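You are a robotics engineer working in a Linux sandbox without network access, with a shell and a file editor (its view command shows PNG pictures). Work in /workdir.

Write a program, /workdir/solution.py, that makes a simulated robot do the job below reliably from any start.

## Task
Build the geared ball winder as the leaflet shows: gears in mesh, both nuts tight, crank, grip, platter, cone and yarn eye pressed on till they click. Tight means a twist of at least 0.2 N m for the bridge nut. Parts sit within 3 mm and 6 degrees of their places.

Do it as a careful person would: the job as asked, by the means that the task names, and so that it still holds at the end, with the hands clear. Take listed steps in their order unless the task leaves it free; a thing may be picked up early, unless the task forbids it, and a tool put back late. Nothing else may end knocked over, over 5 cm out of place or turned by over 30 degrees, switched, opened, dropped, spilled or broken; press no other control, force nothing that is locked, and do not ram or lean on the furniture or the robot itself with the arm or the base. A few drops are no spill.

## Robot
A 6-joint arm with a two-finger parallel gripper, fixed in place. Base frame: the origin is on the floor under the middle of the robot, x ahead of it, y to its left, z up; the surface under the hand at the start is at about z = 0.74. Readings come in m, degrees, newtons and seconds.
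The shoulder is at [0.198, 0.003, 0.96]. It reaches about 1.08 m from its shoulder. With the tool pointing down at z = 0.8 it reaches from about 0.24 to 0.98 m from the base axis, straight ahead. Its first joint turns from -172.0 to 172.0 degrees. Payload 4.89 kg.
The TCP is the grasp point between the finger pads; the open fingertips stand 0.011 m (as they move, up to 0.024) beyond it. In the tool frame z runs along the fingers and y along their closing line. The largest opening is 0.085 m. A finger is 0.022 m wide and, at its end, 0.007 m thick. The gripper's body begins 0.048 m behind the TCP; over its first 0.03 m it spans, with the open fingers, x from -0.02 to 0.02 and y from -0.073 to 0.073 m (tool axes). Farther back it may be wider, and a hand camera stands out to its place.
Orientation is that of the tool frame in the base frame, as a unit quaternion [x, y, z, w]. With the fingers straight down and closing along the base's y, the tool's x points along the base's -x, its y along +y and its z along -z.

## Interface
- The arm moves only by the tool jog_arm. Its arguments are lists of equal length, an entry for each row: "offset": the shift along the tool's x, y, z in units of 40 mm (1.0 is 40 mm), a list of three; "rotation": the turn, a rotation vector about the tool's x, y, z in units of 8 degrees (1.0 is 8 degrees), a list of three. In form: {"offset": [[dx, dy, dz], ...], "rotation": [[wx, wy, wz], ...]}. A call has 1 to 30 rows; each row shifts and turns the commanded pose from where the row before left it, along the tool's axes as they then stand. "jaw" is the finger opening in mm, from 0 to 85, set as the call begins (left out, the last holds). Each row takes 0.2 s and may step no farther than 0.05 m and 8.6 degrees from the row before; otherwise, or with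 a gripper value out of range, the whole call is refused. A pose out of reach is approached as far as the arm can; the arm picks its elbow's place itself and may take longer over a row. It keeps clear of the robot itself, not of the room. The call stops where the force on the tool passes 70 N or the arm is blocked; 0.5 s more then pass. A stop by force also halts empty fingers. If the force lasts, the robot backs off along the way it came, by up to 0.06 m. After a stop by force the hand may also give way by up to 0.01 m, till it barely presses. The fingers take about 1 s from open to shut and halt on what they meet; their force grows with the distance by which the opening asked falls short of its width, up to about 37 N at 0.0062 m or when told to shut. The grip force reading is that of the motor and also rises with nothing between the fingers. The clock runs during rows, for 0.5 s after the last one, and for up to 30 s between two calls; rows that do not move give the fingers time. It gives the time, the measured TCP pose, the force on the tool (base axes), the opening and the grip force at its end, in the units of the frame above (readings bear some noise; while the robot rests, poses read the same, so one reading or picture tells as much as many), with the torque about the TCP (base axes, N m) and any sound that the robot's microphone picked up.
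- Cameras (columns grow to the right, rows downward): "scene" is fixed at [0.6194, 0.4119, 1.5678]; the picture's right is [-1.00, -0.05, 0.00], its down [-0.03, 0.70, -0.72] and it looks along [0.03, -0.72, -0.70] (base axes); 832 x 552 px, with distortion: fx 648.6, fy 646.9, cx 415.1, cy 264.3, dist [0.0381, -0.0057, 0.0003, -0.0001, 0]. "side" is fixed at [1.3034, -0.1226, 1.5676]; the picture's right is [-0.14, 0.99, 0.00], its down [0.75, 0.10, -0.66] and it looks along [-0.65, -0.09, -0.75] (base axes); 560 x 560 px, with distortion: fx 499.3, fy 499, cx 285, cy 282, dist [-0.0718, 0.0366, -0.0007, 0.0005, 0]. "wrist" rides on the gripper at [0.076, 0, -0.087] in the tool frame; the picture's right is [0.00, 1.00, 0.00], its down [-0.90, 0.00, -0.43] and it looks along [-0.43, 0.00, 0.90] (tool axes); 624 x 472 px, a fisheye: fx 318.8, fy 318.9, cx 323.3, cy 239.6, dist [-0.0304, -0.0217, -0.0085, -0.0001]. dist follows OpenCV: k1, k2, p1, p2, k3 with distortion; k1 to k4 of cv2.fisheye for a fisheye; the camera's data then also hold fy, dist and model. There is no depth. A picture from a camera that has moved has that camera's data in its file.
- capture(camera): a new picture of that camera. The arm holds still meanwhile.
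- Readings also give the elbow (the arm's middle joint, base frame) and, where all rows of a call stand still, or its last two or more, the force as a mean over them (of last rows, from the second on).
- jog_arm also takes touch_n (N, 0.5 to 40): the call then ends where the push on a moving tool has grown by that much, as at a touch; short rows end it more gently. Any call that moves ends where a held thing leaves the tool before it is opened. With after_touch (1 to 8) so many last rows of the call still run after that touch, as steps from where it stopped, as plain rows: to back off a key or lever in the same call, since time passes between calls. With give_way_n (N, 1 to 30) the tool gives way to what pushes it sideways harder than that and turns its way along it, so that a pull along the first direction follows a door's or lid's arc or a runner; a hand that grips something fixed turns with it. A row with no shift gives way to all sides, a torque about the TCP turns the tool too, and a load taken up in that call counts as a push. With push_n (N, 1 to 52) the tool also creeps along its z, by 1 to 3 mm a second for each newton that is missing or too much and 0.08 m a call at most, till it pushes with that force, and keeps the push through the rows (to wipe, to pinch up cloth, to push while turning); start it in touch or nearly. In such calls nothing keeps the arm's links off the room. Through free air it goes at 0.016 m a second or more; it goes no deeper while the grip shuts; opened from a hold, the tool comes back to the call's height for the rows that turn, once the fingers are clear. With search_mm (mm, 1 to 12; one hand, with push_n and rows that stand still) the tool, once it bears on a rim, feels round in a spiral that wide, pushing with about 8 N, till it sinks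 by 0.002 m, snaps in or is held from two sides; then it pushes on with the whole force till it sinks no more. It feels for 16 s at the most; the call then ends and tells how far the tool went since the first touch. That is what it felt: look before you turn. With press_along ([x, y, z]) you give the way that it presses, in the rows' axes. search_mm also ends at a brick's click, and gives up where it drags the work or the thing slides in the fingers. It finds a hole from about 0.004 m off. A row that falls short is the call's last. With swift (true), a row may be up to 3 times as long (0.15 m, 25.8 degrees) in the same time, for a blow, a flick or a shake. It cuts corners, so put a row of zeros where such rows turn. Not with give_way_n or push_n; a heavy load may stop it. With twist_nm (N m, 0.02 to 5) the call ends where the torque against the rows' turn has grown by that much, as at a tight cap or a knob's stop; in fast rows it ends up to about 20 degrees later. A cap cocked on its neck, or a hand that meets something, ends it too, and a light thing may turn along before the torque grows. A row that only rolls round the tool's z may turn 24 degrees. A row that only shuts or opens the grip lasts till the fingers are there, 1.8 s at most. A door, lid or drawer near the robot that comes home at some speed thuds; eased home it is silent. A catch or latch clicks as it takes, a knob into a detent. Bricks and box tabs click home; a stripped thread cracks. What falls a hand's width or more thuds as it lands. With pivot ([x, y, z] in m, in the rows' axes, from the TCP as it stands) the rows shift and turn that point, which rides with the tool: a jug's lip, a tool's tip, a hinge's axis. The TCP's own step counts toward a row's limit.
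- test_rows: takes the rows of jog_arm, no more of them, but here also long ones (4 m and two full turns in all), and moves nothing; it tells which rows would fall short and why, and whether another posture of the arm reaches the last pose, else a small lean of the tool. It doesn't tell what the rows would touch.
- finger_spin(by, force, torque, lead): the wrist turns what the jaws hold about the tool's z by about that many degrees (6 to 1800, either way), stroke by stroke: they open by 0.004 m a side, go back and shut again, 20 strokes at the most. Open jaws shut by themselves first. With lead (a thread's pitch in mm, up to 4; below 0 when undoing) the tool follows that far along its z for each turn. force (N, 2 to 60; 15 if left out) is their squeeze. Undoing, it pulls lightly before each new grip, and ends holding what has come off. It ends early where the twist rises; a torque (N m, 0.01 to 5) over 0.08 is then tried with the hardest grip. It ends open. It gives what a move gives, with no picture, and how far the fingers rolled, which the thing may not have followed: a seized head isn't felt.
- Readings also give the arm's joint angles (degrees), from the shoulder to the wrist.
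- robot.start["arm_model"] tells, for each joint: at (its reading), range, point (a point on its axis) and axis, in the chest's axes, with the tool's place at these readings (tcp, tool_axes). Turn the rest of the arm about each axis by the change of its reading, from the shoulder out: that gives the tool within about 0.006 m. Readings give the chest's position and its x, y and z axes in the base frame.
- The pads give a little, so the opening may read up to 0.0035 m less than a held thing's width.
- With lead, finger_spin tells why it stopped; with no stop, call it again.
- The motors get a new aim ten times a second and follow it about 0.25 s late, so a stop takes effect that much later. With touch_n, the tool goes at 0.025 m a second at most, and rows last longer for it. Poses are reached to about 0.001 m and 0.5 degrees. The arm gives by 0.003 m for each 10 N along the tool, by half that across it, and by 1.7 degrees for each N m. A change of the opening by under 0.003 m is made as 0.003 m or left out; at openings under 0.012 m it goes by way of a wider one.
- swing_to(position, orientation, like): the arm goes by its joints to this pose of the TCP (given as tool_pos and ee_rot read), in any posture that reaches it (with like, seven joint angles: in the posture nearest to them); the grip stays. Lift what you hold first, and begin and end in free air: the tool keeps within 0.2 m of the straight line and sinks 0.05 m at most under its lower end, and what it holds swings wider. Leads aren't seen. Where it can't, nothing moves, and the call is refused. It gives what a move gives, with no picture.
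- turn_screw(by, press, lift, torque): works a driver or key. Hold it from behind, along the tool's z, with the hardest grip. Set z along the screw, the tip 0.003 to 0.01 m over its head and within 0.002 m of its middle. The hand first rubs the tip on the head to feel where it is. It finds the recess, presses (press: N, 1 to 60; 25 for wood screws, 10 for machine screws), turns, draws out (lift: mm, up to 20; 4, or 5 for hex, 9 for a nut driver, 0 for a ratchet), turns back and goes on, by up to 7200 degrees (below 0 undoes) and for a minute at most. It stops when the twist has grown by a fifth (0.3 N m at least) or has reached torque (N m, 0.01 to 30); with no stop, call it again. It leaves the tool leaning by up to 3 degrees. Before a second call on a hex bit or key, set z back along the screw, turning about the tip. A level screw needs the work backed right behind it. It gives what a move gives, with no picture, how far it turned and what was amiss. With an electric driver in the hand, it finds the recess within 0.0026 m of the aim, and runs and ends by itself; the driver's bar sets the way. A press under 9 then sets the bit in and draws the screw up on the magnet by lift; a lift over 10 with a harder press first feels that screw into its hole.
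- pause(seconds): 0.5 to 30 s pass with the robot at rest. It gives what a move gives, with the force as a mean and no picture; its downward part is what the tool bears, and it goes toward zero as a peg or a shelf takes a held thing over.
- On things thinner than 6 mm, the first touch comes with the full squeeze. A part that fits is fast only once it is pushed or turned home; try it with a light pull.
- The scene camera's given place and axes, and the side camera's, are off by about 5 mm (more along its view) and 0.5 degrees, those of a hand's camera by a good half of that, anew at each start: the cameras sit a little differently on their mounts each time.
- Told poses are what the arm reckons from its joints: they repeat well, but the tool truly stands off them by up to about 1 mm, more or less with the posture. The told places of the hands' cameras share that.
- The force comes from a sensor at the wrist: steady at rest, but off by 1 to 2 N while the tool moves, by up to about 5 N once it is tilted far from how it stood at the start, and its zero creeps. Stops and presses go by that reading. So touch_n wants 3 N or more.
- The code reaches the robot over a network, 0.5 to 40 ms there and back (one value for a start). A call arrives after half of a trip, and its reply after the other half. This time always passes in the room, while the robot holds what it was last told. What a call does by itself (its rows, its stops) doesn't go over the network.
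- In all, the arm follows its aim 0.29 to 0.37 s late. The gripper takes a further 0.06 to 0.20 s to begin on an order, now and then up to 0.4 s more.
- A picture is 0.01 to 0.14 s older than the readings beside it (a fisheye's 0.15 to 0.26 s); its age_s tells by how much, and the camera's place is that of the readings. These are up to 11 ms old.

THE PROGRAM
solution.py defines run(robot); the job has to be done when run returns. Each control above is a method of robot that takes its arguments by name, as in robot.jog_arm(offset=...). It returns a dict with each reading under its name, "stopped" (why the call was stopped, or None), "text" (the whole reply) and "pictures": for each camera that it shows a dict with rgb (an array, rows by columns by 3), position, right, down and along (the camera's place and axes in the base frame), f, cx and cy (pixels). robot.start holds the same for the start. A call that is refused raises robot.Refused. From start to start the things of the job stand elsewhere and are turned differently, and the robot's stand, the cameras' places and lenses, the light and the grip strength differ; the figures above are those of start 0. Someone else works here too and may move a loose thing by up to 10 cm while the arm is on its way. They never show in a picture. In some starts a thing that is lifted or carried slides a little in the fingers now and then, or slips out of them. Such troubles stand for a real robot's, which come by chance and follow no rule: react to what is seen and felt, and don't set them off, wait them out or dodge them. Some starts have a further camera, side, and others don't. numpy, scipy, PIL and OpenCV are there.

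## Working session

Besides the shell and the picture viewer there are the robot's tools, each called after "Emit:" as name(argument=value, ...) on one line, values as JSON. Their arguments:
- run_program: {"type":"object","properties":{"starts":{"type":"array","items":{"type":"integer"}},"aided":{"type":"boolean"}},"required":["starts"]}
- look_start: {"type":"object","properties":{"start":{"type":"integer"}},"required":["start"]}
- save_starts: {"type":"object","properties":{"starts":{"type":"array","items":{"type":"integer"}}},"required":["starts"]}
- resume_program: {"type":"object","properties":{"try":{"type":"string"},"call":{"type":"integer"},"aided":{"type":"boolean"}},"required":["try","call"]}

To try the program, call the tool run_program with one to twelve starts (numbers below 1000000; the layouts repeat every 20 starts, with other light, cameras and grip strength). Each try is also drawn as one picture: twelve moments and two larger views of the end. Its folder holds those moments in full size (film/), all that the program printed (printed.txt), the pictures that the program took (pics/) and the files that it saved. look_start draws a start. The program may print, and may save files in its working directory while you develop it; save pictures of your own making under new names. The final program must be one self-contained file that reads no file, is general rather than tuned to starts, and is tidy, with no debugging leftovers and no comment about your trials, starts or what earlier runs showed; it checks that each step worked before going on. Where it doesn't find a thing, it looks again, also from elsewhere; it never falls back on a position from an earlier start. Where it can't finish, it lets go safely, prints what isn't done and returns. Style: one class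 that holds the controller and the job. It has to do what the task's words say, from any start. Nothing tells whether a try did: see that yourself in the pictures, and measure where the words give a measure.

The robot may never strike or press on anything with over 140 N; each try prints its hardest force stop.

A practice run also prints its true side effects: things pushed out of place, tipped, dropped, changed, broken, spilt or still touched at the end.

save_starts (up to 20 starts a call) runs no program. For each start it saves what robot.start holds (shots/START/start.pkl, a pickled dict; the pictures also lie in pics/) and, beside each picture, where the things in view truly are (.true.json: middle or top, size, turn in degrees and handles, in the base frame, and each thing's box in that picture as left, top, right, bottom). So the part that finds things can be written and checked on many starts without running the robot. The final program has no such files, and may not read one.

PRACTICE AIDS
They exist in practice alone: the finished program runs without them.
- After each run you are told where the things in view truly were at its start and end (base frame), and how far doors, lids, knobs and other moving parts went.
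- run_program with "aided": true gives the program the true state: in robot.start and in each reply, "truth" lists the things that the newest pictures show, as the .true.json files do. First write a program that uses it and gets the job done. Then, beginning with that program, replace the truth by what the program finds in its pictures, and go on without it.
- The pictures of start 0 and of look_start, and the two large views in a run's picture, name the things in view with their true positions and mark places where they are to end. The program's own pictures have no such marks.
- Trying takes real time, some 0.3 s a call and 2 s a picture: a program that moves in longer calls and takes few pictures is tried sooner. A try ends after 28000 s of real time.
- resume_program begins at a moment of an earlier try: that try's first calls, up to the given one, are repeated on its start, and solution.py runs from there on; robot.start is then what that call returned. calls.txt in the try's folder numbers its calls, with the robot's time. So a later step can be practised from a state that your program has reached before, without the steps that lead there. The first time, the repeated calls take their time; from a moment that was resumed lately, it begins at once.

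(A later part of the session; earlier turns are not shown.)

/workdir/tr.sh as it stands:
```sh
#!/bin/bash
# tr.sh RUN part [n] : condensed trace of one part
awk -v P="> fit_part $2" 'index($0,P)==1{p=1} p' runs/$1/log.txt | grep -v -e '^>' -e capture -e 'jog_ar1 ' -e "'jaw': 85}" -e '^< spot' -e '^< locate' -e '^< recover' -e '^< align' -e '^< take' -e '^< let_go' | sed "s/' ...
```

Emit:
run_program(starts=[1300,2301,3302,4303,5304,6305,7306,8307,9308,10309,11310,12311])

```text
start 1300: the program ran to its end; ended at 1331 s after 618 calls; force stops 0; side effects: none; picture: runs/038_start1300/film.png
truly, at the start (base frame, m): large gear middle [0.892, -0.159, 0.766], turned -42.0 degrees; middle gear middle [0.781, -0.138, 0.754], turned -135.0 degrees; small gear middle [0.841, -0.012, 0.766], turned -158.0 degrees; gear bridge middle [0.958, -0.074, 0.76], turned -135.0 degrees; bridge spacer middle [0.718, -0.12, 0.755], turned 67.0 degrees; bridge spacer middle [0.622, -0.213, 0.755], turned 172.0 degrees; guide pillar middle [0.442, -0.647, 0.792], turned -135.0 degrees; bridge nut middle [0.535, -0.23, 0.756], turned 94.0 degrees; bridge nut middle [0.809, -0.212, 0.756], turned 43.0 degrees; winder crank middle [0.397, -0.616, 0.761], turned 25.0 degrees; crank grip middle [0.45, -0.523, 0.76], turned 41.0 degrees; cone platter middle [0.537, -0.596, 0.758], turned 121.0 degrees; winding cone middle [0.242, -0.705, 0.759], turned 40.0 degrees; yarn eye middle [0.409, -0.403, 0.756], turned -113.0 degrees
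truly, at the end (base frame, m): large gear middle [0.721, -0.276, 0.789], turned -51.0 degrees; middle gear middle [0.672, -0.326, 0.777], turned -100.0 degrees; small gear middle [0.642, -0.356, 0.789], turned 163.0 degrees; gear bridge middle [0.672, -0.325, 0.787], turned -135.0 degrees; bridge spacer middle [0.632, -0.286, 0.776], turned 51.0 degrees; bridge spacer middle [0.712, -0.365, 0.776], turned 155.0 degrees; guide pillar middle [0.568, -0.353, 0.795], turned -115.0 degrees; bridge nut middle [0.712, -0.365, 0.799], turned 66.0 degrees; bridge nut middle [0.633, -0.285, 0.799], turned 12.0 degrees; winder crank middle [0.738, -0.26, 0.81], turned -135.0 degrees; crank grip middle [0.758, -0.24, 0.827], turned 125.0 degrees; cone platter middle [0.642, -0.356, 0.808], turned 135.0 degrees; winding cone middle [0.64, -0.358, 0.846], turned -134.0 degrees; yarn eye middle [0.568, -0.353, 0.845], turned 46.0 degrees
The winder is built.

start 2301: the program ran to its end; ended at 1346 s after 646 calls; force stops 0; side effects: none; picture: runs/038_start2301/film.png
truly, at the start (base frame, m): large gear middle [0.826, -0.132, 0.766], turned -35.0 degrees; middle gear middle [0.628, -0.008, 0.754], turned 129.0 degrees; small gear middle [0.729, 0.011, 0.766], turned 175.0 degrees; gear bridge middle [0.887, -0.004, 0.76], turned -135.0 degrees; bridge spacer middle [0.514, -0.194, 0.755], turned -100.0 degrees; bridge spacer middle [0.583, -0.041, 0.755], turned 71.0 degrees; guide pillar middle [0.371, -0.576, 0.792], turned -135.0 degrees; bridge nut middle [0.52, -0.129, 0.756], turned 169.0 degrees; bridge nut middle [0.685, -0.111, 0.756], turned -56.0 degrees; winder crank middle [0.375, -0.316, 0.761], turned -67.0 degrees; crank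 grip middle [0.383, -0.467, 0.76], turned -91.0 degrees; cone platter middle [0.499, -0.442, 0.758], turned -135.0 degrees; winding cone middle [0.292, -0.486, 0.769], turned -30.0 degrees; yarn eye middle [0.305, -0.346, 0.756], turned -146.0 degrees; cream napkin middle [0.343, -0.756, 0.762], its own corners [[0.45, -0.764, 0.741], [0.337, -0.822, 0.741], [0.272, -0.848, 0.741], [0.36, -0.696, 0.785]], 24% lying open
truly, at the end (base frame, m): large gear middle [0.651, -0.206, 0.789], turned -38.0 degrees; middle gear middle [0.601, -0.254, 0.777], turned 146.0 degrees; small gear middle [0.571, -0.285, 0.789], turned 164.0 degrees; gear bridge middle [0.601, -0.255, 0.787], turned -135.0 degrees; bridge spacer middle [0.642, -0.294, 0.776], turned -114.0 degrees; bridge spacer middle [0.563, -0.215, 0.776], turned 52.0 degrees; guide pillar middle [0.497, -0.283, 0.795], turned -104.0 degrees; bridge nut middle [0.641, -0.294, 0.799], turned 135.0 degrees; bridge nut middle [0.562, -0.215, 0.799], turned -109.0 degrees; winder crank middle [0.667, -0.189, 0.81], turned -134.0 degrees; crank grip middle [0.687, -0.168, 0.827], turned 172.0 degrees; cone platter middle [0.571, -0.285, 0.808], turned -121.0 degrees; winding cone middle [0.569, -0.287, 0.846], turned -135.0 degrees; yarn eye middle [0.497, -0.283, 0.845], turned 46.0 degrees; cream napkin middle [0.343, -0.756, 0.762], its own corners [[0.45, -0.764, 0.741], [0.337, -0.822, 0.741], [0.272, -0.848, 0.741], [0.36, -0.696, 0.785]], 24% lying open
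The winder is built.

start 3302: the program ran to its end; ended at 1280 s after 621 calls; force stops 0; side effects: none; picture: runs/038_start3302/film.png
truly, at the start (base frame, m): large gear middle [0.82, -0.321, 0.766], turned 146.0 degrees; middle gear middle [0.67, -0.26, 0.754], turned -158.0 degrees; small gear middle [0.775, -0.126, 0.766], turned 21.0 degrees; gear bridge middle [0.888, -0.215, 0.76], turned -135.0 degrees; bridge spacer middle [0.639, -0.583, 0.755], turned -66.0 degrees; bridge spacer middle [0.59, -0.261, 0.755], turned -132.0 degrees; guide pillar middle [0.372, -0.788, 0.792], turned -135.0 degrees; bridge nut middle [0.523, -0.356, 0.756], turned 1.0 degrees; bridge nut middle [0.439, -0.445, 0.756], turned -135.0 degrees; winder crank middle [0.353, -0.531, 0.761], turned -68.0 degrees; crank grip middle [0.479, -0.634, 0.76], turned 0.0 degrees; cone platter middle [0.248, -0.61, 0.758], turned 137.0 degrees; winding cone middle [0.388, -0.617, 0.77], turned 69.0 degrees; yarn eye middle [0.476, -0.752, 0.756], turned 137.0 degrees
truly, at the end (base frame, m): large gear middle [0.651, -0.417, 0.789], turned 130.0 degrees; middle gear middle [0.601, -0.466, 0.777], turned -123.0 degrees; small gear middle [0.572, -0.496, 0.789], turned -14.0 degrees; gear bridge middle [0.602, -0.466, 0.787], turned -135.0 degrees; bridge spacer middle [0.642, -0.506, 0.776], turned -66.0 degrees; bridge spacer middle [0.563, -0.427, 0.776], turned -134.0 degrees; guide pillar middle [0.497, -0.494, 0.795], turned -120.0 degrees; bridge nut middle [0.562, -0.426, 0.799], turned -48.0 degrees; bridge nut middle [0.641, -0.506, 0.799], turned -138.0 degrees; winder crank middle [0.668, -0.401, 0.81], turned -137.0 degrees; crank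 grip middle [0.689, -0.381, 0.827], turned 48.0 degrees; cone platter middle [0.572, -0.496, 0.808], turned 151.0 degrees; winding cone middle [0.57, -0.498, 0.846], turned -135.0 degrees; yarn eye middle [0.497, -0.494, 0.845], turned 46.0 degrees
The winder is built.

start 4303: the program ran to its end; ended at 1919 s after 1021 calls; force stops 0; side effects: winder cone on the floor; picture: runs/038_start4303/film.png
truly, at the start (base frame, m): large gear middle [0.618, -0.021, 0.766], turned 58.0 degrees; middle gear middle [0.64, -0.138, 0.754], turned -135.0 degrees; small gear middle [0.728, -0.2, 0.766], turned 38.0 degrees; gear bridge middle [0.817, -0.074, 0.76], turned -135.0 degrees; bridge spacer middle [0.519, -0.196, 0.755], turned -73.0 degrees; bridge spacer middle [0.498, -0.121, 0.755], turned -71.0 degrees; guide pillar middle [0.301, -0.647, 0.792], turned -135.0 degrees; bridge nut middle [0.411, -0.278, 0.756], turned -153.0 degrees; bridge nut middle [0.465, -0.18, 0.756], turned -49.0 degrees; winder crank middle [0.211, -0.486, 0.761], turned 105.0 degrees; crank grip middle [0.172, -0.552, 0.76], turned -87.0 degrees; cone platter middle [0.343, -0.464, 0.758], turned -57.0 degrees; winding cone middle [0.426, -0.751, 0.761], turned -103.0 degrees; yarn eye middle [0.295, -0.398, 0.756], turned 141.0 degrees; ball winder base middle [0.538, -0.318, 0.777], turned -135.0 degrees; ball winder kit board middle [0.506, -0.286, 0.753], turned -135.0 degrees
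truly, at the end (base frame, m): large gear middle [0.58, -0.276, 0.789], turned 33.0 degrees; middle gear middle [0.531, -0.325, 0.777], turned -101.0 degrees; small gear middle [0.501, -0.355, 0.789], turned 14.0 degrees; gear bridge middle [0.532, -0.325, 0.787], turned -135.0 degrees; bridge spacer middle [0.571, -0.365, 0.776], turned -89.0 degrees; bridge spacer middle [0.492, -0.286, 0.776], turned -88.0 degrees; guide pillar middle [0.301, -0.647, 0.792], turned -135.0 degrees; bridge nut middle [0.491, -0.285, 0.799], turned -166.0 degrees; bridge nut middle [0.571, -0.364, 0.799], turned -105.0 degrees; winder crank middle [0.597, -0.259, 0.81], turned -135.0 degrees; crank grip middle [0.172, -0.552, 0.76], turned -87.0 degrees; cone platter middle [0.501, -0.355, 0.808], turned -30.0 degrees; yarn eye middle [0.295, -0.398, 0.756], turned 141.0 degrees; ball winder base middle [0.538, -0.318, 0.777], turned -135.0 degrees; ball winder kit board middle [0.506, -0.286, 0.753], turned -135.0 degrees; ball winder leaflet middle [0.779, -0.425, 0.873], turned -136.0 degrees
Stopped, as the cone was not found. Not fitted: cone, grip, pillar, eye.

start 5304: the program ran to its end; ended at 1235 s after 596 calls; force stops 0; side effects: none; picture: runs/038_start5304/film.png
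truly, at the start (base frame, m): large gear middle [0.81, -0.13, 0.766], turned -135.0 degrees; middle gear middle [0.678, -0.024, 0.754], turned 81.0 degrees; small gear middle [0.73, 0.033, 0.766], turned 54.0 degrees; gear bridge middle [0.887, -0.003, 0.76], turned -135.0 degrees; bridge spacer middle [0.652, -0.353, 0.755], turned -117.0 degrees; bridge spacer middle [0.583, -0.114, 0.755], turned 50.0 degrees; guide pillar middle [0.371, -0.576, 0.792], turned -135.0 degrees; bridge nut middle [0.723, -0.279, 0.756], turned 24.0 degrees; bridge nut middle [0.459, -0.191, 0.756], turned 105.0 degrees; winder crank middle [0.326, -0.338, 0.761], turned 60.0 degrees; crank grip middle [0.321, -0.458, 0.76], turned -110.0 degrees; cone platter middle [0.463, -0.432, 0.758], turned 16.0 degrees; winding cone middle [0.263, -0.409, 0.77], turned 56.0 degrees; yarn eye middle [0.402, -0.346, 0.756], turned -179.0 degrees; ball winder kit board middle [0.576, -0.215, 0.753], turned -135.0 degrees; ball winder base middle [0.608, -0.247, 0.777], turned -135.0 degrees
truly, at the end (base frame, m): large gear middle [0.651, -0.205, 0.789], turned -147.0 degrees; middle gear middle [0.602, -0.255, 0.777], turned 101.0 degrees; small gear middle [0.572, -0.285, 0.789], turned 15.0 degrees; gear bridge middle [0.601, -0.254, 0.787], turned -135.0 degrees; bridge spacer middle [0.641, -0.294, 0.776], turned -118.0 degrees; bridge spacer middle [0.562, -0.215, 0.776], turned 51.0 degrees; guide pillar middle [0.497, -0.282, 0.795], turned -111.0 degrees; bridge nut middle [0.562, -0.215, 0.799], turned -19.0 degrees; bridge nut middle [0.641, -0.294, 0.799], turned 72.0 degrees; winder crank middle [0.667, -0.189, 0.81], turned -135.0 degrees; crank grip middle [0.688, -0.169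, 0.827], turned 178.0 degrees; cone platter middle [0.572, -0.285, 0.808], turned 31.0 degrees; winding cone middle [0.57, -0.287, 0.846], turned -135.0 degrees; yarn eye middle [0.497, -0.282, 0.845], turned 46.0 degrees; ball winder kit board middle [0.576, -0.216, 0.753], turned -135.0 degrees; ball winder base middle [0.608, -0.247, 0.777], turned -135.0 degrees
The winder is built.

start 6305: the program ran to its end; ended at 1363 s after 646 calls; force stops 0; side effects: none; picture: runs/038_start6305/film.png
truly, at the start (base frame, m): large gear middle [0.81, -0.13, 0.766], turned -135.0 degrees; middle gear middle [0.693, -0.046, 0.754], turned 145.0 degrees; small gear middle [0.644, 0.042, 0.766], turned 37.0 degrees; gear bridge middle [0.887, -0.003, 0.76], turned -135.0 degrees; bridge spacer middle [0.722, -0.114, 0.755], turned 152.0 degrees; bridge spacer middle [0.638, -0.075, 0.755], turned 53.0 degrees; guide pillar middle [0.371, -0.576, 0.792], turned -135.0 degrees; bridge nut middle [0.622, -0.029, 0.756], turned 165.0 degrees; bridge nut middle [0.489, -0.204, 0.756], turned 159.0 degrees; winder crank middle [0.323, -0.501, 0.761], turned -79.0 degrees; crank grip middle [0.535, -0.524, 0.754], turned 4.0 degrees; cone platter middle [0.347, -0.305, 0.758], turned -50.0 degrees; winding cone middle [0.47, -0.46, 0.769], turned -46.0 degrees; yarn eye middle [0.249, -0.445, 0.756], turned -71.0 degrees; ball winder kit board middle [0.576, -0.215, 0.753], turned -135.0 degrees; ball winder base middle [0.608, -0.247, 0.777], turned -135.0 degrees
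truly, at the end (base frame, m): large gear middle [0.651, -0.205, 0.789], turned -147.0 degrees; middle gear middle [0.601, -0.255, 0.777], turned 169.0 degrees; small gear middle [0.572, -0.285, 0.789], turned 15.0 degrees; gear bridge middle [0.601, -0.255, 0.787], turned -135.0 degrees; bridge spacer middle [0.562, -0.215, 0.776], turned 142.0 degrees; bridge spacer middle [0.642, -0.294, 0.776], turned 24.0 degrees; guide pillar middle [0.498, -0.282, 0.795], turned -104.0 degrees; bridge nut middle [0.641, -0.294, 0.799], turned 133.0 degrees; bridge nut middle [0.562, -0.215, 0.799], turned 134.0 degrees; winder crank middle [0.667, -0.188, 0.81], turned -135.0 degrees; crank grip middle [0.688, -0.168, 0.827], turned 121.0 degrees; cone platter middle [0.572, -0.285, 0.808], turned -36.0 degrees; winding cone middle [0.57, -0.287, 0.846], turned -135.0 degrees; yarn eye middle [0.498, -0.282, 0.845], turned 45.0 degrees; ball winder kit board middle [0.577, -0.216, 0.753], turned -135.0 degrees; ball winder base middle [0.608, -0.247, 0.777], turned -135.0 degrees
The winder is built.

start 7306: the program ran to its end; ended at 1300 s after 601 calls; force stops 0; side effects: none; picture: runs/038_start7306/film.png
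truly, at the start (base frame, m): large gear middle [0.725, -0.19, 0.766], turned 43.0 degrees; middle gear middle [0.608, -0.104, 0.754], turned -133.0 degrees; small gear middle [0.63, -0.027, 0.766], turned 59.0 degrees; gear bridge middle [0.817, -0.074, 0.76], turned -135.0 degrees; bridge spacer middle [0.502, -0.208, 0.755], turned 142.0 degrees; bridge spacer middle [0.647, -0.36, 0.755], turned 151.0 degrees; guide pillar middle [0.301, -0.647, 0.792], turned -135.0 degrees; bridge nut middle [0.433, -0.253, 0.756], turned 78.0 degrees; bridge nut middle [0.364, -0.266, 0.756], turned -125.0 degrees; winder crank middle [0.262, -0.498, 0.761], turned 113.0 degrees; crank grip middle [0.269, -0.609, 0.76], turned -153.0 degrees; cone platter middle [0.428, -0.512, 0.758], turned -135.0 degrees; winding cone middle [0.329, -0.563, 0.77], turned -152.0 degrees; yarn eye middle [0.175, -0.544, 0.756], turned -36.0 degrees; ball winder base middle [0.538, -0.318, 0.777], turned -135.0 degrees; ball winder kit board middle [0.506, -0.286, 0.753], turned -135.0 degrees
truly, at the end (base frame, m): large gear middle [0.58, -0.276, 0.789], turned 20.0 degrees; middle gear middle [0.531, -0.325, 0.777], turned -101.0 degrees; small gear middle [0.501, -0.355, 0.789], turned 15.0 degrees; gear bridge middle [0.531, -0.326, 0.787], turned -135.0 degrees; bridge spacer middle [0.491, -0.286, 0.776], turned 142.0 degrees; bridge spacer middle [0.571, -0.365, 0.776], turned 151.0 degrees; guide pillar middle [0.427, -0.353, 0.795], turned -120.0 degrees; bridge nut middle [0.491, -0.285, 0.799], turned 39.0 degrees; bridge nut middle [0.571, -0.364, 0.799], turned -166.0 degrees; winder crank middle [0.597, -0.26, 0.81], turned -136.0 degrees; crank grip middle [0.618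, -0.24, 0.827], turned 59.0 degrees; cone platter middle [0.501, -0.355, 0.808], turned -119.0 degrees; winding cone middle [0.499, -0.357, 0.846], turned -136.0 degrees; yarn eye middle [0.427, -0.353, 0.845], turned 46.0 degrees; ball winder base middle [0.538, -0.318, 0.777], turned -135.0 degrees; ball winder kit board middle [0.506, -0.286, 0.753], turned -135.0 degrees
The winder is built.

start 8307: the program ran to its end; ended at 1255 s after 616 calls; force stops 0; side effects: none; picture: runs/038_start8307/film.png
truly, at the start (base frame, m): large gear middle [0.739, -0.201, 0.766], turned -135.0 degrees; middle gear middle [0.658, -0.143, 0.754], turned 149.0 degrees; small gear middle [0.631, -0.04, 0.766], turned -158.0 degrees; gear bridge middle [0.817, -0.074, 0.76], turned -135.0 degrees; bridge spacer middle [0.373, -0.246, 0.755], turned -125.0 degrees; bridge spacer middle [0.481, -0.191, 0.755], turned -135.0 degrees; guide pillar middle [0.301, -0.647, 0.792], turned -135.0 degrees; bridge nut middle [0.441, -0.212, 0.756], turned 71.0 degrees; bridge nut middle [0.521, -0.114, 0.756], turned 49.0 degrees; winder crank middle [0.344, -0.472, 0.761], turned -120.0 degrees; crank grip middle [0.251, -0.354, 0.76], turned 130.0 degrees; cone platter middle [0.39, -0.6, 0.758], turned 70.0 degrees; winding cone middle [0.291, -0.536, 0.77], turned 135.0 degrees; yarn eye middle [0.25, -0.628, 0.756], turned 106.0 degrees; ball winder base middle [0.538, -0.318, 0.777], turned -135.0 degrees; ball winder kit board middle [0.506, -0.286, 0.753], turned -135.0 degrees
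truly, at the end (base frame, m): large gear middle [0.58, -0.276, 0.789], turned -135.0 degrees; middle gear middle [0.53, -0.325, 0.777], turned -169.0 degrees; small gear middle [0.501, -0.355, 0.789], turned 165.0 degrees; gear bridge middle [0.531, -0.325, 0.787], turned -135.0 degrees; bridge spacer middle [0.491, -0.286, 0.776], turned -125.0 degrees; bridge spacer middle [0.571, -0.365, 0.776], turned -140.0 degrees; guide pillar middle [0.426, -0.353, 0.795], turned -120.0 degrees; bridge nut middle [0.491, -0.285, 0.799], turned 42.0 degrees; bridge nut middle [0.57, -0.365, 0.799], turned -17.0 degrees; winder crank middle [0.596, -0.259, 0.81], turned -134.0 degrees; crank grip middle [0.616, -0.239, 0.827], turned 134.0 degrees; cone platter middle [0.501, -0.356, 0.808], turned 101.0 degrees; winding cone middle [0.499, -0.357, 0.846], turned -135.0 degrees; yarn eye middle [0.426, -0.353, 0.845], turned 46.0 degrees; ball winder base middle [0.538, -0.318, 0.777], turned -135.0 degrees; ball winder kit board middle [0.506, -0.286, 0.753], turned -135.0 degrees
The winder is built.

start 9308: the program ran to its end; ended at 1282 s after 599 calls; force stops 0; side effects: none; picture: runs/038_start9308/film.png
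truly, at the start (base frame, m): large gear middle [0.916, -0.237, 0.766], turned -135.0 degrees; middle gear middle [0.811, -0.147, 0.754], turned -173.0 degrees; small gear middle [0.853, -0.02, 0.766], turned 110.0 degrees; gear bridge middle [0.994, -0.109, 0.76], turned -135.0 degrees; bridge spacer middle [0.641, -0.258, 0.755], turned 132.0 degrees; bridge spacer middle [0.618, -0.233, 0.755], turned -118.0 degrees; guide pillar middle [0.478, -0.682, 0.792], turned -135.0 degrees; bridge nut middle [0.605, -0.314, 0.756], turned -130.0 degrees; bridge nut middle [0.549, -0.321, 0.756], turned 118.0 degrees; winder crank middle [0.518, -0.472, 0.761], turned 94.0 degrees; crank grip middle [0.409, -0.419, 0.76], turned 149.0 degrees; cone platter middle [0.535, -0.602, 0.758], turned -59.0 degrees; winding cone middle [0.408, -0.737, 0.759], turned -59.0 degrees; yarn eye middle [0.354, -0.549, 0.756], turned 66.0 degrees; ball winder kit board middle [0.682, -0.321, 0.753], turned -135.0 degrees; ball winder base middle [0.714, -0.353, 0.777], turned -135.0 degrees
truly, at the end (base frame, m): large gear middle [0.757, -0.311, 0.789], turned -135.0 degrees; middle gear middle [0.708, -0.361, 0.777], turned -146.0 degrees; small gear middle [0.678, -0.39, 0.789], turned 75.0 degrees; gear bridge middle [0.708, -0.36, 0.787], turned -135.0 degrees; bridge spacer middle [0.669, -0.321, 0.776], turned 119.0 degrees; bridge spacer middle [0.747, -0.4, 0.776], turned -132.0 degrees; guide pillar middle [0.604, -0.389, 0.795], turned -103.0 degrees; bridge nut middle [0.747, -0.4, 0.799], turned -135.0 degrees; bridge nut middle [0.668, -0.321, 0.799], turned 104.0 degrees; winder crank middle [0.773, -0.295, 0.81], turned -135.0 degrees; crank grip middle [0.794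, -0.274, 0.827], turned -164.0 degrees; cone platter middle [0.678, -0.39, 0.808], turned -45.0 degrees; winding cone middle [0.676, -0.392, 0.846], turned -136.0 degrees; yarn eye middle [0.604, -0.389, 0.845], turned 45.0 degrees; ball winder kit board middle [0.683, -0.322, 0.753], turned -135.0 degrees; ball winder base middle [0.714, -0.354, 0.777], turned -135.0 degrees
The winder is built.

start 10309: the program ran to its end; ended at 1306 s after 619 calls; force stops 0; side effects: none; picture: runs/038_start10309/film.png
truly, at the start (base frame, m): large gear middle [0.808, -0.24, 0.766], turned 132.0 degrees; middle gear middle [0.711, -0.209, 0.754], turned -135.0 degrees; small gear middle [0.816, -0.055, 0.766], turned 58.0 degrees; gear bridge middle [0.887, -0.145, 0.76], turned -135.0 degrees; bridge spacer middle [0.66, -0.489, 0.755], turned 124.0 degrees; bridge spacer middle [0.629, -0.206, 0.755], turned -20.0 degrees; guide pillar middle [0.371, -0.718, 0.792], turned -135.0 degrees; bridge nut middle [0.573, -0.231, 0.756], turned 75.0 degrees; bridge nut middle [0.425, -0.347, 0.756], turned -157.0 degrees; winder crank middle [0.311, -0.444, 0.761], turned 167.0 degrees; crank grip middle [0.282, -0.531, 0.76], turned 105.0 degrees; cone platter middle [0.442, -0.644, 0.758], turned 111.0 degrees; winding cone middle [0.236, -0.733, 0.761], turned -97.0 degrees; yarn eye middle [0.38, -0.537, 0.756], turned 10.0 degrees
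truly, at the end (base frame, m): large gear middle [0.651, -0.347, 0.789], turned 118.0 degrees; middle gear middle [0.602, -0.396, 0.777], turned -102.0 degrees; small gear middle [0.572, -0.427, 0.789], turned 15.0 degrees; gear bridge middle [0.602, -0.396, 0.787], turned -135.0 degrees; bridge spacer middle [0.562, -0.356, 0.776], turned 125.0 degrees; bridge spacer middle [0.64, -0.436, 0.776], turned -37.0 degrees; guide pillar middle [0.497, -0.424, 0.795], turned -122.0 degrees; bridge nut middle [0.641, -0.436, 0.799], turned 14.0 degrees; bridge nut middle [0.562, -0.356, 0.799], turned 162.0 degrees; winder crank middle [0.667, -0.33, 0.81], turned -134.0 degrees; crank grip middle [0.687, -0.31, 0.827], turned 126.0 degrees; cone platter middle [0.572, -0.427, 0.808], turned 138.0 degrees; winding cone middle [0.57, -0.429, 0.846], turned -134.0 degrees; yarn eye middle [0.497, -0.424, 0.845], turned 46.0 degrees
The winder is built.

start 11310: the program ran to its end; ended at 1300 s after 639 calls; force stops 0; side effects: none; picture: runs/038_start11310/film.png
truly, at the start (base frame, m): large gear middle [0.774, -0.237, 0.766], turned -135.0 degrees; middle gear middle [0.675, -0.173, 0.754], turned -135.0 degrees; small gear middle [0.702, -0.037, 0.766], turned -57.0 degrees; gear bridge middle [0.852, -0.11, 0.76], turned -135.0 degrees; bridge spacer middle [0.43, -0.297, 0.755], turned 73.0 degrees; bridge spacer middle [0.484, -0.274, 0.755], turned -80.0 degrees; guide pillar middle [0.336, -0.682, 0.792], turned -135.0 degrees; bridge nut middle [0.448, -0.24, 0.756], turned -17.0 degrees; bridge nut middle [0.542, -0.234, 0.756], turned 89.0 degrees; winder crank middle [0.243, -0.663, 0.759], turned -179.0 degrees; crank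 grip middle [0.332, -0.549, 0.76], turned -73.0 degrees; cone platter middle [0.429, -0.644, 0.758], turned 86.0 degrees; winding cone middle [0.388, -0.809, 0.759], turned 114.0 degrees; yarn eye middle [0.24, -0.549, 0.756], turned 148.0 degrees; ball winder base middle [0.573, -0.354, 0.777], turned -135.0 degrees; ball winder kit board middle [0.541, -0.322, 0.753], turned -135.0 degrees
truly, at the end (base frame, m): large gear middle [0.615, -0.312, 0.789], turned -135.0 degrees; middle gear middle [0.566, -0.361, 0.777], turned -101.0 degrees; small gear middle [0.536, -0.391, 0.789], turned -105.0 degrees; gear bridge middle [0.567, -0.361, 0.787], turned -135.0 degrees; bridge spacer middle [0.527, -0.321, 0.776], turned 72.0 degrees; bridge spacer middle [0.606, -0.4, 0.776], turned -80.0 degrees; guide pillar middle [0.462, -0.389, 0.795], turned -122.0 degrees; bridge nut middle [0.606, -0.4, 0.799], turned -75.0 degrees; bridge nut middle [0.527, -0.321, 0.799], turned 44.0 degrees; winder crank middle [0.632, -0.295, 0.81], turned -136.0 degrees; crank grip middle [0.652, -0.275, 0.827], turned 179.0 degrees; cone platter middle [0.536, -0.391, 0.808], turned 116.0 degrees; winding cone middle [0.534, -0.393, 0.846], turned -135.0 degrees; yarn eye middle [0.462, -0.389, 0.845], turned 43.0 degrees; ball winder base middle [0.573, -0.354, 0.777], turned -135.0 degrees; ball winder kit board middle [0.541, -0.322, 0.753], turned -135.0 degrees
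The winder is built.

start 12311: the program ran to its end; ended at 1302 s after 590 calls; force stops 0; side effects: none; picture: runs/038_start12311/film.png
truly, at the start (base frame, m): large gear middle [0.739, -0.272, 0.766], turned -135.0 degrees; middle gear middle [0.64, -0.208, 0.754], turned -135.0 degrees; small gear middle [0.69, -0.154, 0.766], turned -108.0 degrees; gear bridge middle [0.817, -0.145, 0.76], turned -135.0 degrees; bridge spacer middle [0.436, -0.294, 0.755], turned 58.0 degrees; bridge spacer middle [0.569, -0.181, 0.755], turned -64.0 degrees; guide pillar middle [0.301, -0.718, 0.792], turned -135.0 degrees; bridge nut middle [0.393, -0.344, 0.756], turned -1.0 degrees; bridge nut middle [0.352, -0.39, 0.756], turned -7.0 degrees; winder crank middle [0.161, -0.62, 0.761], turned 24.0 degrees; crank grip middle [0.256, -0.635, 0.76], turned -161.0 degrees; cone platter middle [0.203, -0.507, 0.758], turned 46.0 degrees; winding cone middle [0.367, -0.556, 0.769], turned -19.0 degrees; yarn eye middle [0.321, -0.77, 0.756], turned 120.0 degrees; ball winder kit board middle [0.506, -0.357, 0.753], turned -135.0 degrees; ball winder base middle [0.538, -0.389, 0.777], turned -135.0 degrees
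truly, at the end (base frame, m): large gear middle [0.58, -0.346, 0.789], turned -147.0 degrees; middle gear middle [0.53, -0.396, 0.777], turned -101.0 degrees; small gear middle [0.501, -0.426, 0.789], turned -136.0 degrees; gear bridge middle [0.531, -0.396, 0.787], turned -135.0 degrees; bridge spacer middle [0.57, -0.435, 0.776], turned 57.0 degrees; bridge spacer middle [0.491, -0.357, 0.776], turned -82.0 degrees; guide pillar middle [0.427, -0.424, 0.795], turned -120.0 degrees; bridge nut middle [0.57, -0.435, 0.799], turned -49.0 degrees; bridge nut middle [0.491, -0.356, 0.799], turned -47.0 degrees; winder crank middle [0.597, -0.33, 0.81], turned -135.0 degrees; crank grip middle [0.617, -0.31, 0.827], turned 65.0 degrees; cone platter middle [0.501, -0.426, 0.808], turned 63.0 degrees; winding cone middle [0.499, -0.428, 0.846], turned -135.0 degrees; yarn eye middle [0.427, -0.424, 0.845], turned 45.0 degrees; ball winder kit board middle [0.506, -0.357, 0.753], turned -135.0 degrees; ball winder base middle [0.538, -0.389, 0.777], turned -135.0 degrees
The winder is built.
```

```bash
cd /workdir; head -3 runs/038_start4303/calls.txt | cut -c1-220; grep -n -i -e 'left the' -e thud runs/038_start4303/calls.txt | cut -c1-250 | head; ls runs/038_start4303/pics | grep -c png; W=150 ./tr.sh 036_start223 cone 60 | grep -v '^  #.*j[0-9]* *p' | head -40
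```

```text
1 3.3 s test_rows
2 5.2 s jog_arm
3 6.2 s jog_arm
192
  #341 t847 j5 {'jaw': 85.0} p[-59.5  -0.2  93.6] F[0.1 0.8 0.6] g84.8   
< confirm 31s True 0.94 [361.2  262.04  -5.5 ] tilt91.6 yaw32.1  
< freeing 4s w46 o62 lean 0 cost 5.0 [  76.32 -111.76    2.5 ] tilt91.6 yaw2.1 
  #350 t867 j4 {'jaw': 62.0} p[379.6 237.6  96.9] F[-0.   0.1  1.2] g61.9   
  #356 t872 j10 {'touch_n': 7} p[368.4 250.9   5.8] F[-0.5  0.4  2.2] g61.9   
  #357 t875 j7 {'jaw': 0} p[368.4 250.9   5.9] F[-0.6  0.4  2.2] g44.5   
< close_on 6s  sup 0.98
  #358 t876 j4 {'touch_n': 8} p[368.2 250.9  25.8] F[-0.4  0.5  0.6] g44.5   
< check_hand 6s in_hand [-13.12   0.    11.92] axis[1.   0.   0.03] x-90.4 sup 0.88  n43 
< check_hand 6s in_hand [-13.03   0.02  12.  ] axis[1.   0.   0.03] x-90.4 sup 0.87  n43 
  #367 t897 j6 {'touch_n': 3} p[  77.5 -125.2   13.5] F[-0.4  0.5  2.3] g44.5 stopped in row 6: TOUCH
  #368 t899 j4 {'jaw': 62.0} p[  77.5 -125.2   13.5] F[-0.3  0.4  1.8] g62.5   
  #370 t903 j4 {'jaw': 85.0} p[  76.5 -125.    53.3] F[-0.3  0.6  0.6] g85.1   
< confirm 7s True 0.97 [  76.99 -112.21    2.41] tilt91.4 yaw2.1  
  test: row 11 (row 11: the arm would meet the robot's body; short by 0.023 m and 2.0 degrees; ano
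  test: row 11 (row 11: the arm would meet the robot's body; short by 0.057 m and 4.0 degrees; ano
  test: row 11 (row 11: the arm would meet the robot's body; short by 0.025 m and 2.0 degrees; ano
  test: row 11 (row 11: the arm would meet the robot's body; short by 0.021 m and 2.0 degrees; ano
  test: row 10, 11, 12 (row 10: the arm would meet the robot's body; short by 0.002 m and 12.0 deg
  test: row 11 (row 11: the arm would meet the robot's body; short by 0.027 m and 2.0 degrees; ano
  test: row 11 (row 11: the arm would meet the robot's body; short by 0.06 m and 5.0 degrees; anot
  test: row 11, 12 (row 11: the arm would meet the robot's body; short by 0.003 m and 24.0 degrees
  test: row 11 (row 11: the arm would meet the robot's body; short by 0.029 m and 2.0 degrees; ano
  test: row 10, 11 (row 10: the arm would meet the robot's body; short by 0.001 m and 4.0 degrees;
  test: row 10, 11, 12 (row 10: the arm would meet the robot's body; short by 0.002 m and 15.0 deg
  test: row 10, 11, 12 (row 10: the arm would meet the robot's body; short by 0.001 m and 9.0 degr
  test: row 10, 11 (row 10: the arm would meet the robot's body; short by 0.001 m and 7.0 degrees;
  test: row 10, 11, 12 (row 10: the arm would meet the robot's body; short by 0.001 m and 6.0 degr
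  test: row 11 (row 11: the arm would meet the robot's body; short by 0.028 m and 2.0 degrees; ano
  test: row 10, 11, 12 (row 10: the arm would meet the robot's body; short by 0.001 m and 6.0 degr
  test: row 11 (row 11: the arm would meet the robot's body; short by 0.03 m and 2.0 degrees; anot
  test: row 11 (row 11: the arm would meet the robot's body; short by 0.061 m and 6.0 degrees; ano
  test: row 10, 11, 12 (row 10: the arm would meet the robot's body; short by 0.002 m and 11.0 deg
  test: row 10, 11, 12 (row 10: the arm would meet the robot's body; short by 0.002 m and 17.0 deg
  test: row 11, 12 (row 11: the arm would meet the robot's body; short by 0.004 m and 25.0 degrees
  test: row 11 (row 11: the arm would meet the robot's body; short by 0.033 m and 2.0 degrees; ano
  test: row 10, 11, 12 (row 10: the arm would meet the robot's body; short by 0.001 m and 4.0 degr
  test: row 11 (row 11: the arm would meet the robot's body; short by 0.021 m and 2.0 degrees; ano
  test: row 10, 11 (row 10: the arm would meet the robot's body; short by 0.001 m and 5.0 degrees;
  test: row 10, 11, 12 (row 10: the arm would meet the robot's body; short by 0.002 m and 14.0 deg
```

View /workdir/runs/038_start4303/film.png

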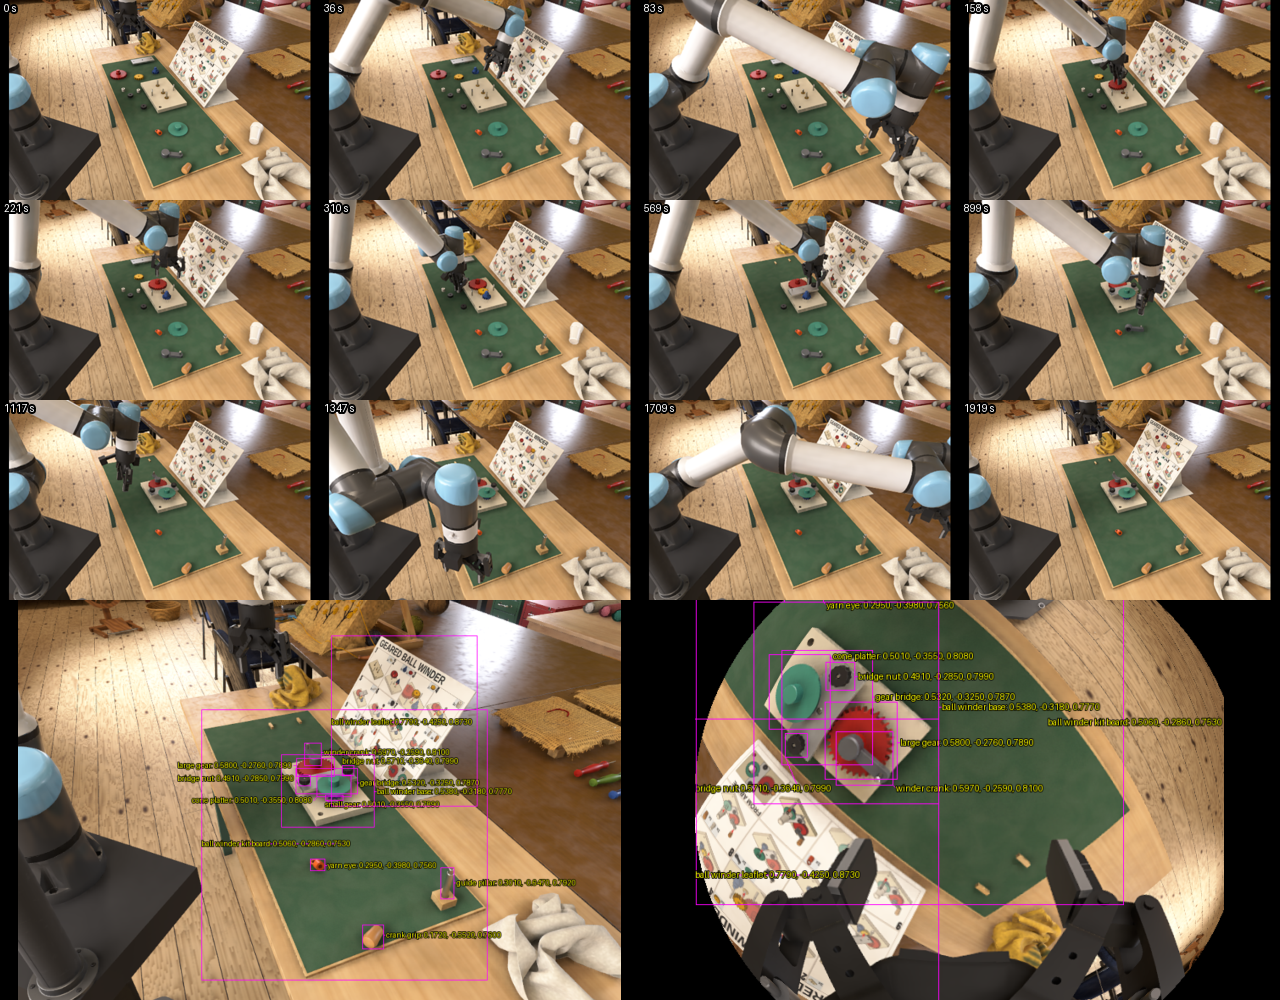

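```bash
cd /workdir && cmp solution.py final_a.py && echo same && ls runs/038_start4303 && cat runs/038_start4303/printed.txt | tail -20 && grep -v test_rows runs/038_start4303/calls.txt | awk '$2>880 || $3>880' | head -5; head -3 runs/038_start4303/calls.txt; wc -l src/*.py
```

```text
same
calls.txt
film
film.png
pics
printed.txt
solution.py
Stopped, as the cone was not found. Not fitted: cone, grip, pillar, eye.
2 5.2 s jog_arm
3 6.2 s jog_arm
4 6.2 s capture
6 13.7 s jog_arm
7 14.7 s jog_arm
1 3.3 s test_rows
2 5.2 s jog_arm
3 6.2 s jog_arm
  311 src/a_geom.py
  147 src/b_kit.py
  237 src/c_see.py
  362 src/d_arm.py
  214 src/e_find.py
  132 src/f_grasp.py
  161 src/g_place.py
  157 src/h_turn.py
  135 src/i_job.py
    4 src/z_run.py
 1860 total
```

```bash
cd /workdir && cat src/h_turn.py
```

```text
    # ------------------------------------------------------------ standing toppled parts up

    def clutter(self, tool, width):
        """The share of the hand's lower end that no close view shows to be free, with bare mat or table behind it."""
        points = carried(tool, hand_solid(min(85, width + 11)).points)
        points = points[points[:, 2] < self.floor(tool[:3, 3]) + 50]
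        shown, free = np.zeros((2, len(points)), bool)
        for view in self.close_ups if len(points) else ():
            pixels = project(view, points)
            inside = in_picture(view, pixels)
            shown |= inside
            free |= inside & (likeness(sample(view.tints, pixels[None])[0], TINTS["mat or table"]) > 0.1)
        return np.sum(shown & ~free) / (len(points) + 10)

    @staticmethod
    def handles(part):
        """Where the fingers may close on a part as it lies: the middle, the closing line and the width."""
        for middle, axis, width in part.rounds:
            axis = part.pose[:3, :3] @ axis
            for across in [np.cross(axis, Z)] if abs(axis[2]) < 0.97 else map(level, range(0, 360, 30)):
                yield carried(part.pose, middle), unit(across), width
        for (middle, axis, width), sign in itertools.product(part.flats, (1, -1)):
            across = sign * part.pose[:3, :3] @ axis
            if abs(across[2]) < 0.9:
                yield carried(part.pose, middle), across, width

    def side_grasps(self, part, leans):
        """Grasps on the handles of a part that lean toward its top end, each with a cost; the cheapest first."""
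        into, grasps = inverse(part.pose), []
        for (centre, across, width), lean in itertools.product(self.handles(part), leans):
            steepest = frame(centre, across * across[2] - Z, np.cross(Z, across))
            floor = self.floor(centre) + 1.3 + (width / 2 + 10) * abs(across[2])
            for offset in np.arange(-7.5, 7.6, 1.5):
                middle = steepest @ turn(Y, -lean) @ shift(offset)
                deepest = min(10.0, (middle[2, 3] - 11 * abs(middle[2, 0]) - floor) / -middle[2, 2])
                for depth in np.arange(deepest, 1.5, -2.5):
                    met, aside, hold = pinch(part.body, into @ middle @ shift(z=depth))
                    if width - 4 < met < width + 0.8 and hold > 2.4:
                        for side in 0, 180:
                            tool = middle @ shift(0, aside, depth - tip_reach(met)) @ turn(Z, side)
                            cost = 40 / min(hold, 8) + 0.3 * abs(offset) + 0.15 * abs(lean - leans[0])
                            cost += 6 * max(0, -tool[2, 0]) + 6 * abs(across[2]) + 40 * self.clutter(tool, round(met))
                            cost += 3 * (abs(across @ part.pose[:3, 2]) > 0.9)
                            grasps.append(Record(tool=into @ tool, width=round(met), cost=cost))
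        return sorted(grasps, key=lambda grasp: grasp.cost)

    def things_about(self, part):
        """The winder and all else that stands on the table, as (body, pose)s."""
        things = [(self.base_body, self.base)] + [(self.room[name], self.board) for name in ("stand", "leaflet")]
        return things + [(other.body, other.pose) for other in self.others(part)]

    def free_places(self, part):
        """Places on the mat that are well clear of other things; first those near the part and far from the front."""
        places = carried(self.board, [(x, y, MAT) for x in range(-280, 361, 40) for y in (-155, -110, -60, -10)])
        for body, pose in self.things_about(part):
            places = places[piece_distances(body, carried(inverse(pose), places)).min(axis=1) > part.body.radius + 28]
        return sorted(places, key=lambda place: length(place - part.pose[:3, 3]) - 0.6 * place @ self.board[:3, 1])

    def setting_down(self, part, grasp, rest, places):
        """A pose on one of the places, turned as the rest, in which the part can be let go from this grasp."""
        rest = shift(*-carried(rest, part.body.middle) * (1, 1, 0) - lowest(part.body, rest) * Z) @ rest
        for place in places[:8]:
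            poses = [shift(*place) @ turn(Z, angle) @ rest for angle in range(0, 360, 30)]
            for pose in sorted(poses, key=lambda pose: self.handy(pose @ grasp.tool))[:7]:
                if self.room_for_hand(part, pose, grasp) >= min(85, grasp.width + 16):
                    return pose
        return None

    def first_plan(self, part, options, places):
        """The first of these (grasp, rest)s that can be carried out, as a grasp, its opening and a pose to end in."""
        openings = {}
        for grasp, rest in options:
            tool, floor = rest @ grasp.tool, lowest(part.body, rest)
            if (angle_between(tool[:3, 2], -Z) > 72 or lowest(hand_solid(grasp.width), tool) < floor + 1.25
                    or lowest(hand_solid(min(85, grasp.width + 16)), tool) < floor + 0.1):
                continue
            if id(grasp) not in openings:
                clear = distance_between(hand_solid(grasp.width + 4), grasp.tool, part.body, np.eye(4), 1.0) > 0
                openings[id(grasp)] = clear and self.opening_for(part, grasp)
            goal = self.setting_down(part, grasp, rest, places) if openings[id(grasp)] else None
            if goal is not None:
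                return grasp, openings[id(grasp)], goal
        return None

    def righting(self, part):
        """A plan that brings a toppled part upright, or so nearly that it drops upright; else, if it is overturned,
        one that gives it a quarter turn."""
        tilt, options = angle_between(part.pose[:3, 2], Z), []
        for grasp in self.side_grasps(part, (45, 50, 40, 55, 35, 60, 30, 20, 0)):
            approach, up = grasp.tool[:3, 2], part.pose[2, :3]
            for share in 0, 0.2, 0.4, 0.55, 0.66:
                leaning = turn(unit(np.cross(Z, approach)), share * part.tipping)
                options.append((grasp.cost + 15 * share, grasp, leaning))
                if tilt > 135 and angle_between(approach, -up) > 15:
                    on_side = part.pose @ turn(unit(np.cross(up, approach)), tilt - 90 - 30 * share)
                    options.append((grasp.cost + 15 * share + 30, grasp, on_side))
        return self.first_plan(part, [option[1:] for option in sorted(options, key=first_of)], self.free_places(part))

    def freeing(self, part):
        """A plan that lays a part down as it is, away from where it is hard to get at."""
        places = [place for place in self.free_places(part) if length(place - part.pose[:3, 3]) > 60]
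        grasps = self.side_grasps(part, (0, 15, -15, 30, -30, 45, -45))
        return self.first_plan(part, [(grasp, part.pose) for grasp in grasps], places)

    def room_about(self, part, pose):
        return min(distance_between(part.body, pose, *thing, 30.0) for thing in self.things_about(part))

    def shoves(self, part):
        """Straight strokes of the shut fingertips that push a part toward more room, the most promising first."""
        middle, room = carried(part.pose, part.body.middle), min(0.0, self.room_about(part, part.pose))
        gains = [([self.room_about(part, shift(*far * level(angle)) @ part.pose) for far in (8, 20, 35)], angle)
                 for angle in range(0, 360, 30) if self.on_board(middle + 50 * level(angle))]
        for rooms, angle in sorted(gains, key=lambda gain: -sum(gain[0])):
            way = frame(middle, Z, level(angle))
            x, y, z = carried(inverse(way) @ part.pose, part.body.points).T
            for aside, height, roll in itertools.product((0, 12, -12, 30, -30), np.arange(z.min(), z.max() - 3, 3),
                                                         range(0, 360, 90)):
                met = (np.abs(y - aside) < 7) & (z > height + 2)
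                if min(rooms) > room - 1 and met.any():
                    tips = way @ shift(x[met].min() - (11 if roll % 180 else 15), aside, height)
                    start = tips @ turn(Z, roll) @ turn(X, 180) @ shift(z=-tip_reach(0))
                    yield start, shift(*38 * level(angle)) @ start

    def shove(self, part):
        """Pushes a part that cannot be grasped to where there is more room. Tells whether there was a way to."""
        hand = hand_solid(0)
        for start, end in self.shoves(part):
            if (self.clearance([(hand, start)], far=2.0) > 1.5 and self.reachable(start)
                    and self.clearance([(hand, pose) for pose in self.line(start, end, 10)], part, 2.0) > 1.5):
                self.ready_jaw(0)
                self.travel(shift(z=50) @ start)
                if not self.move(start, 4, touch_n=5):
                    self.move(end, 4, touch_n=5)
                part.pose = shift(*(self.aim - start)[:2, 3]) @ part.pose
                self.move(shift(z=50) @ nudged(self.aim, 0.08 * difference(end, start)), 10)
                return True
        return False

    def set_down(self, goal):
        """Carries the held part low over the mat, and sets it down in the given pose."""
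        self.follow(self.clear_route(shift(z=12) @ goal @ self.grasp.tool, MAT + 14))
        self.check_hand(self.look())
        self.move(shift(z=6) @ goal @ self.grasp.tool)
        self.move(shift(z=-9) @ self.aim, 1.5, touch_n=3)
        self.let_go()

    def put_aside(self):
        """Sets the held part down on a free place of the mat as it is, or else on whatever is under it."""
        part = self.held
        part.pose = self.held_pose()
        goal = self.setting_down(part, self.grasp, part.pose, self.free_places(part))
        if goal is not None:
            self.set_down(goal)
        else:
            self.move(shift(z=self.board[2, 3] + TABLE - lowest(part.body, part.pose)) @ self.aim, 5, touch_n=4)
            self.let_go()
```

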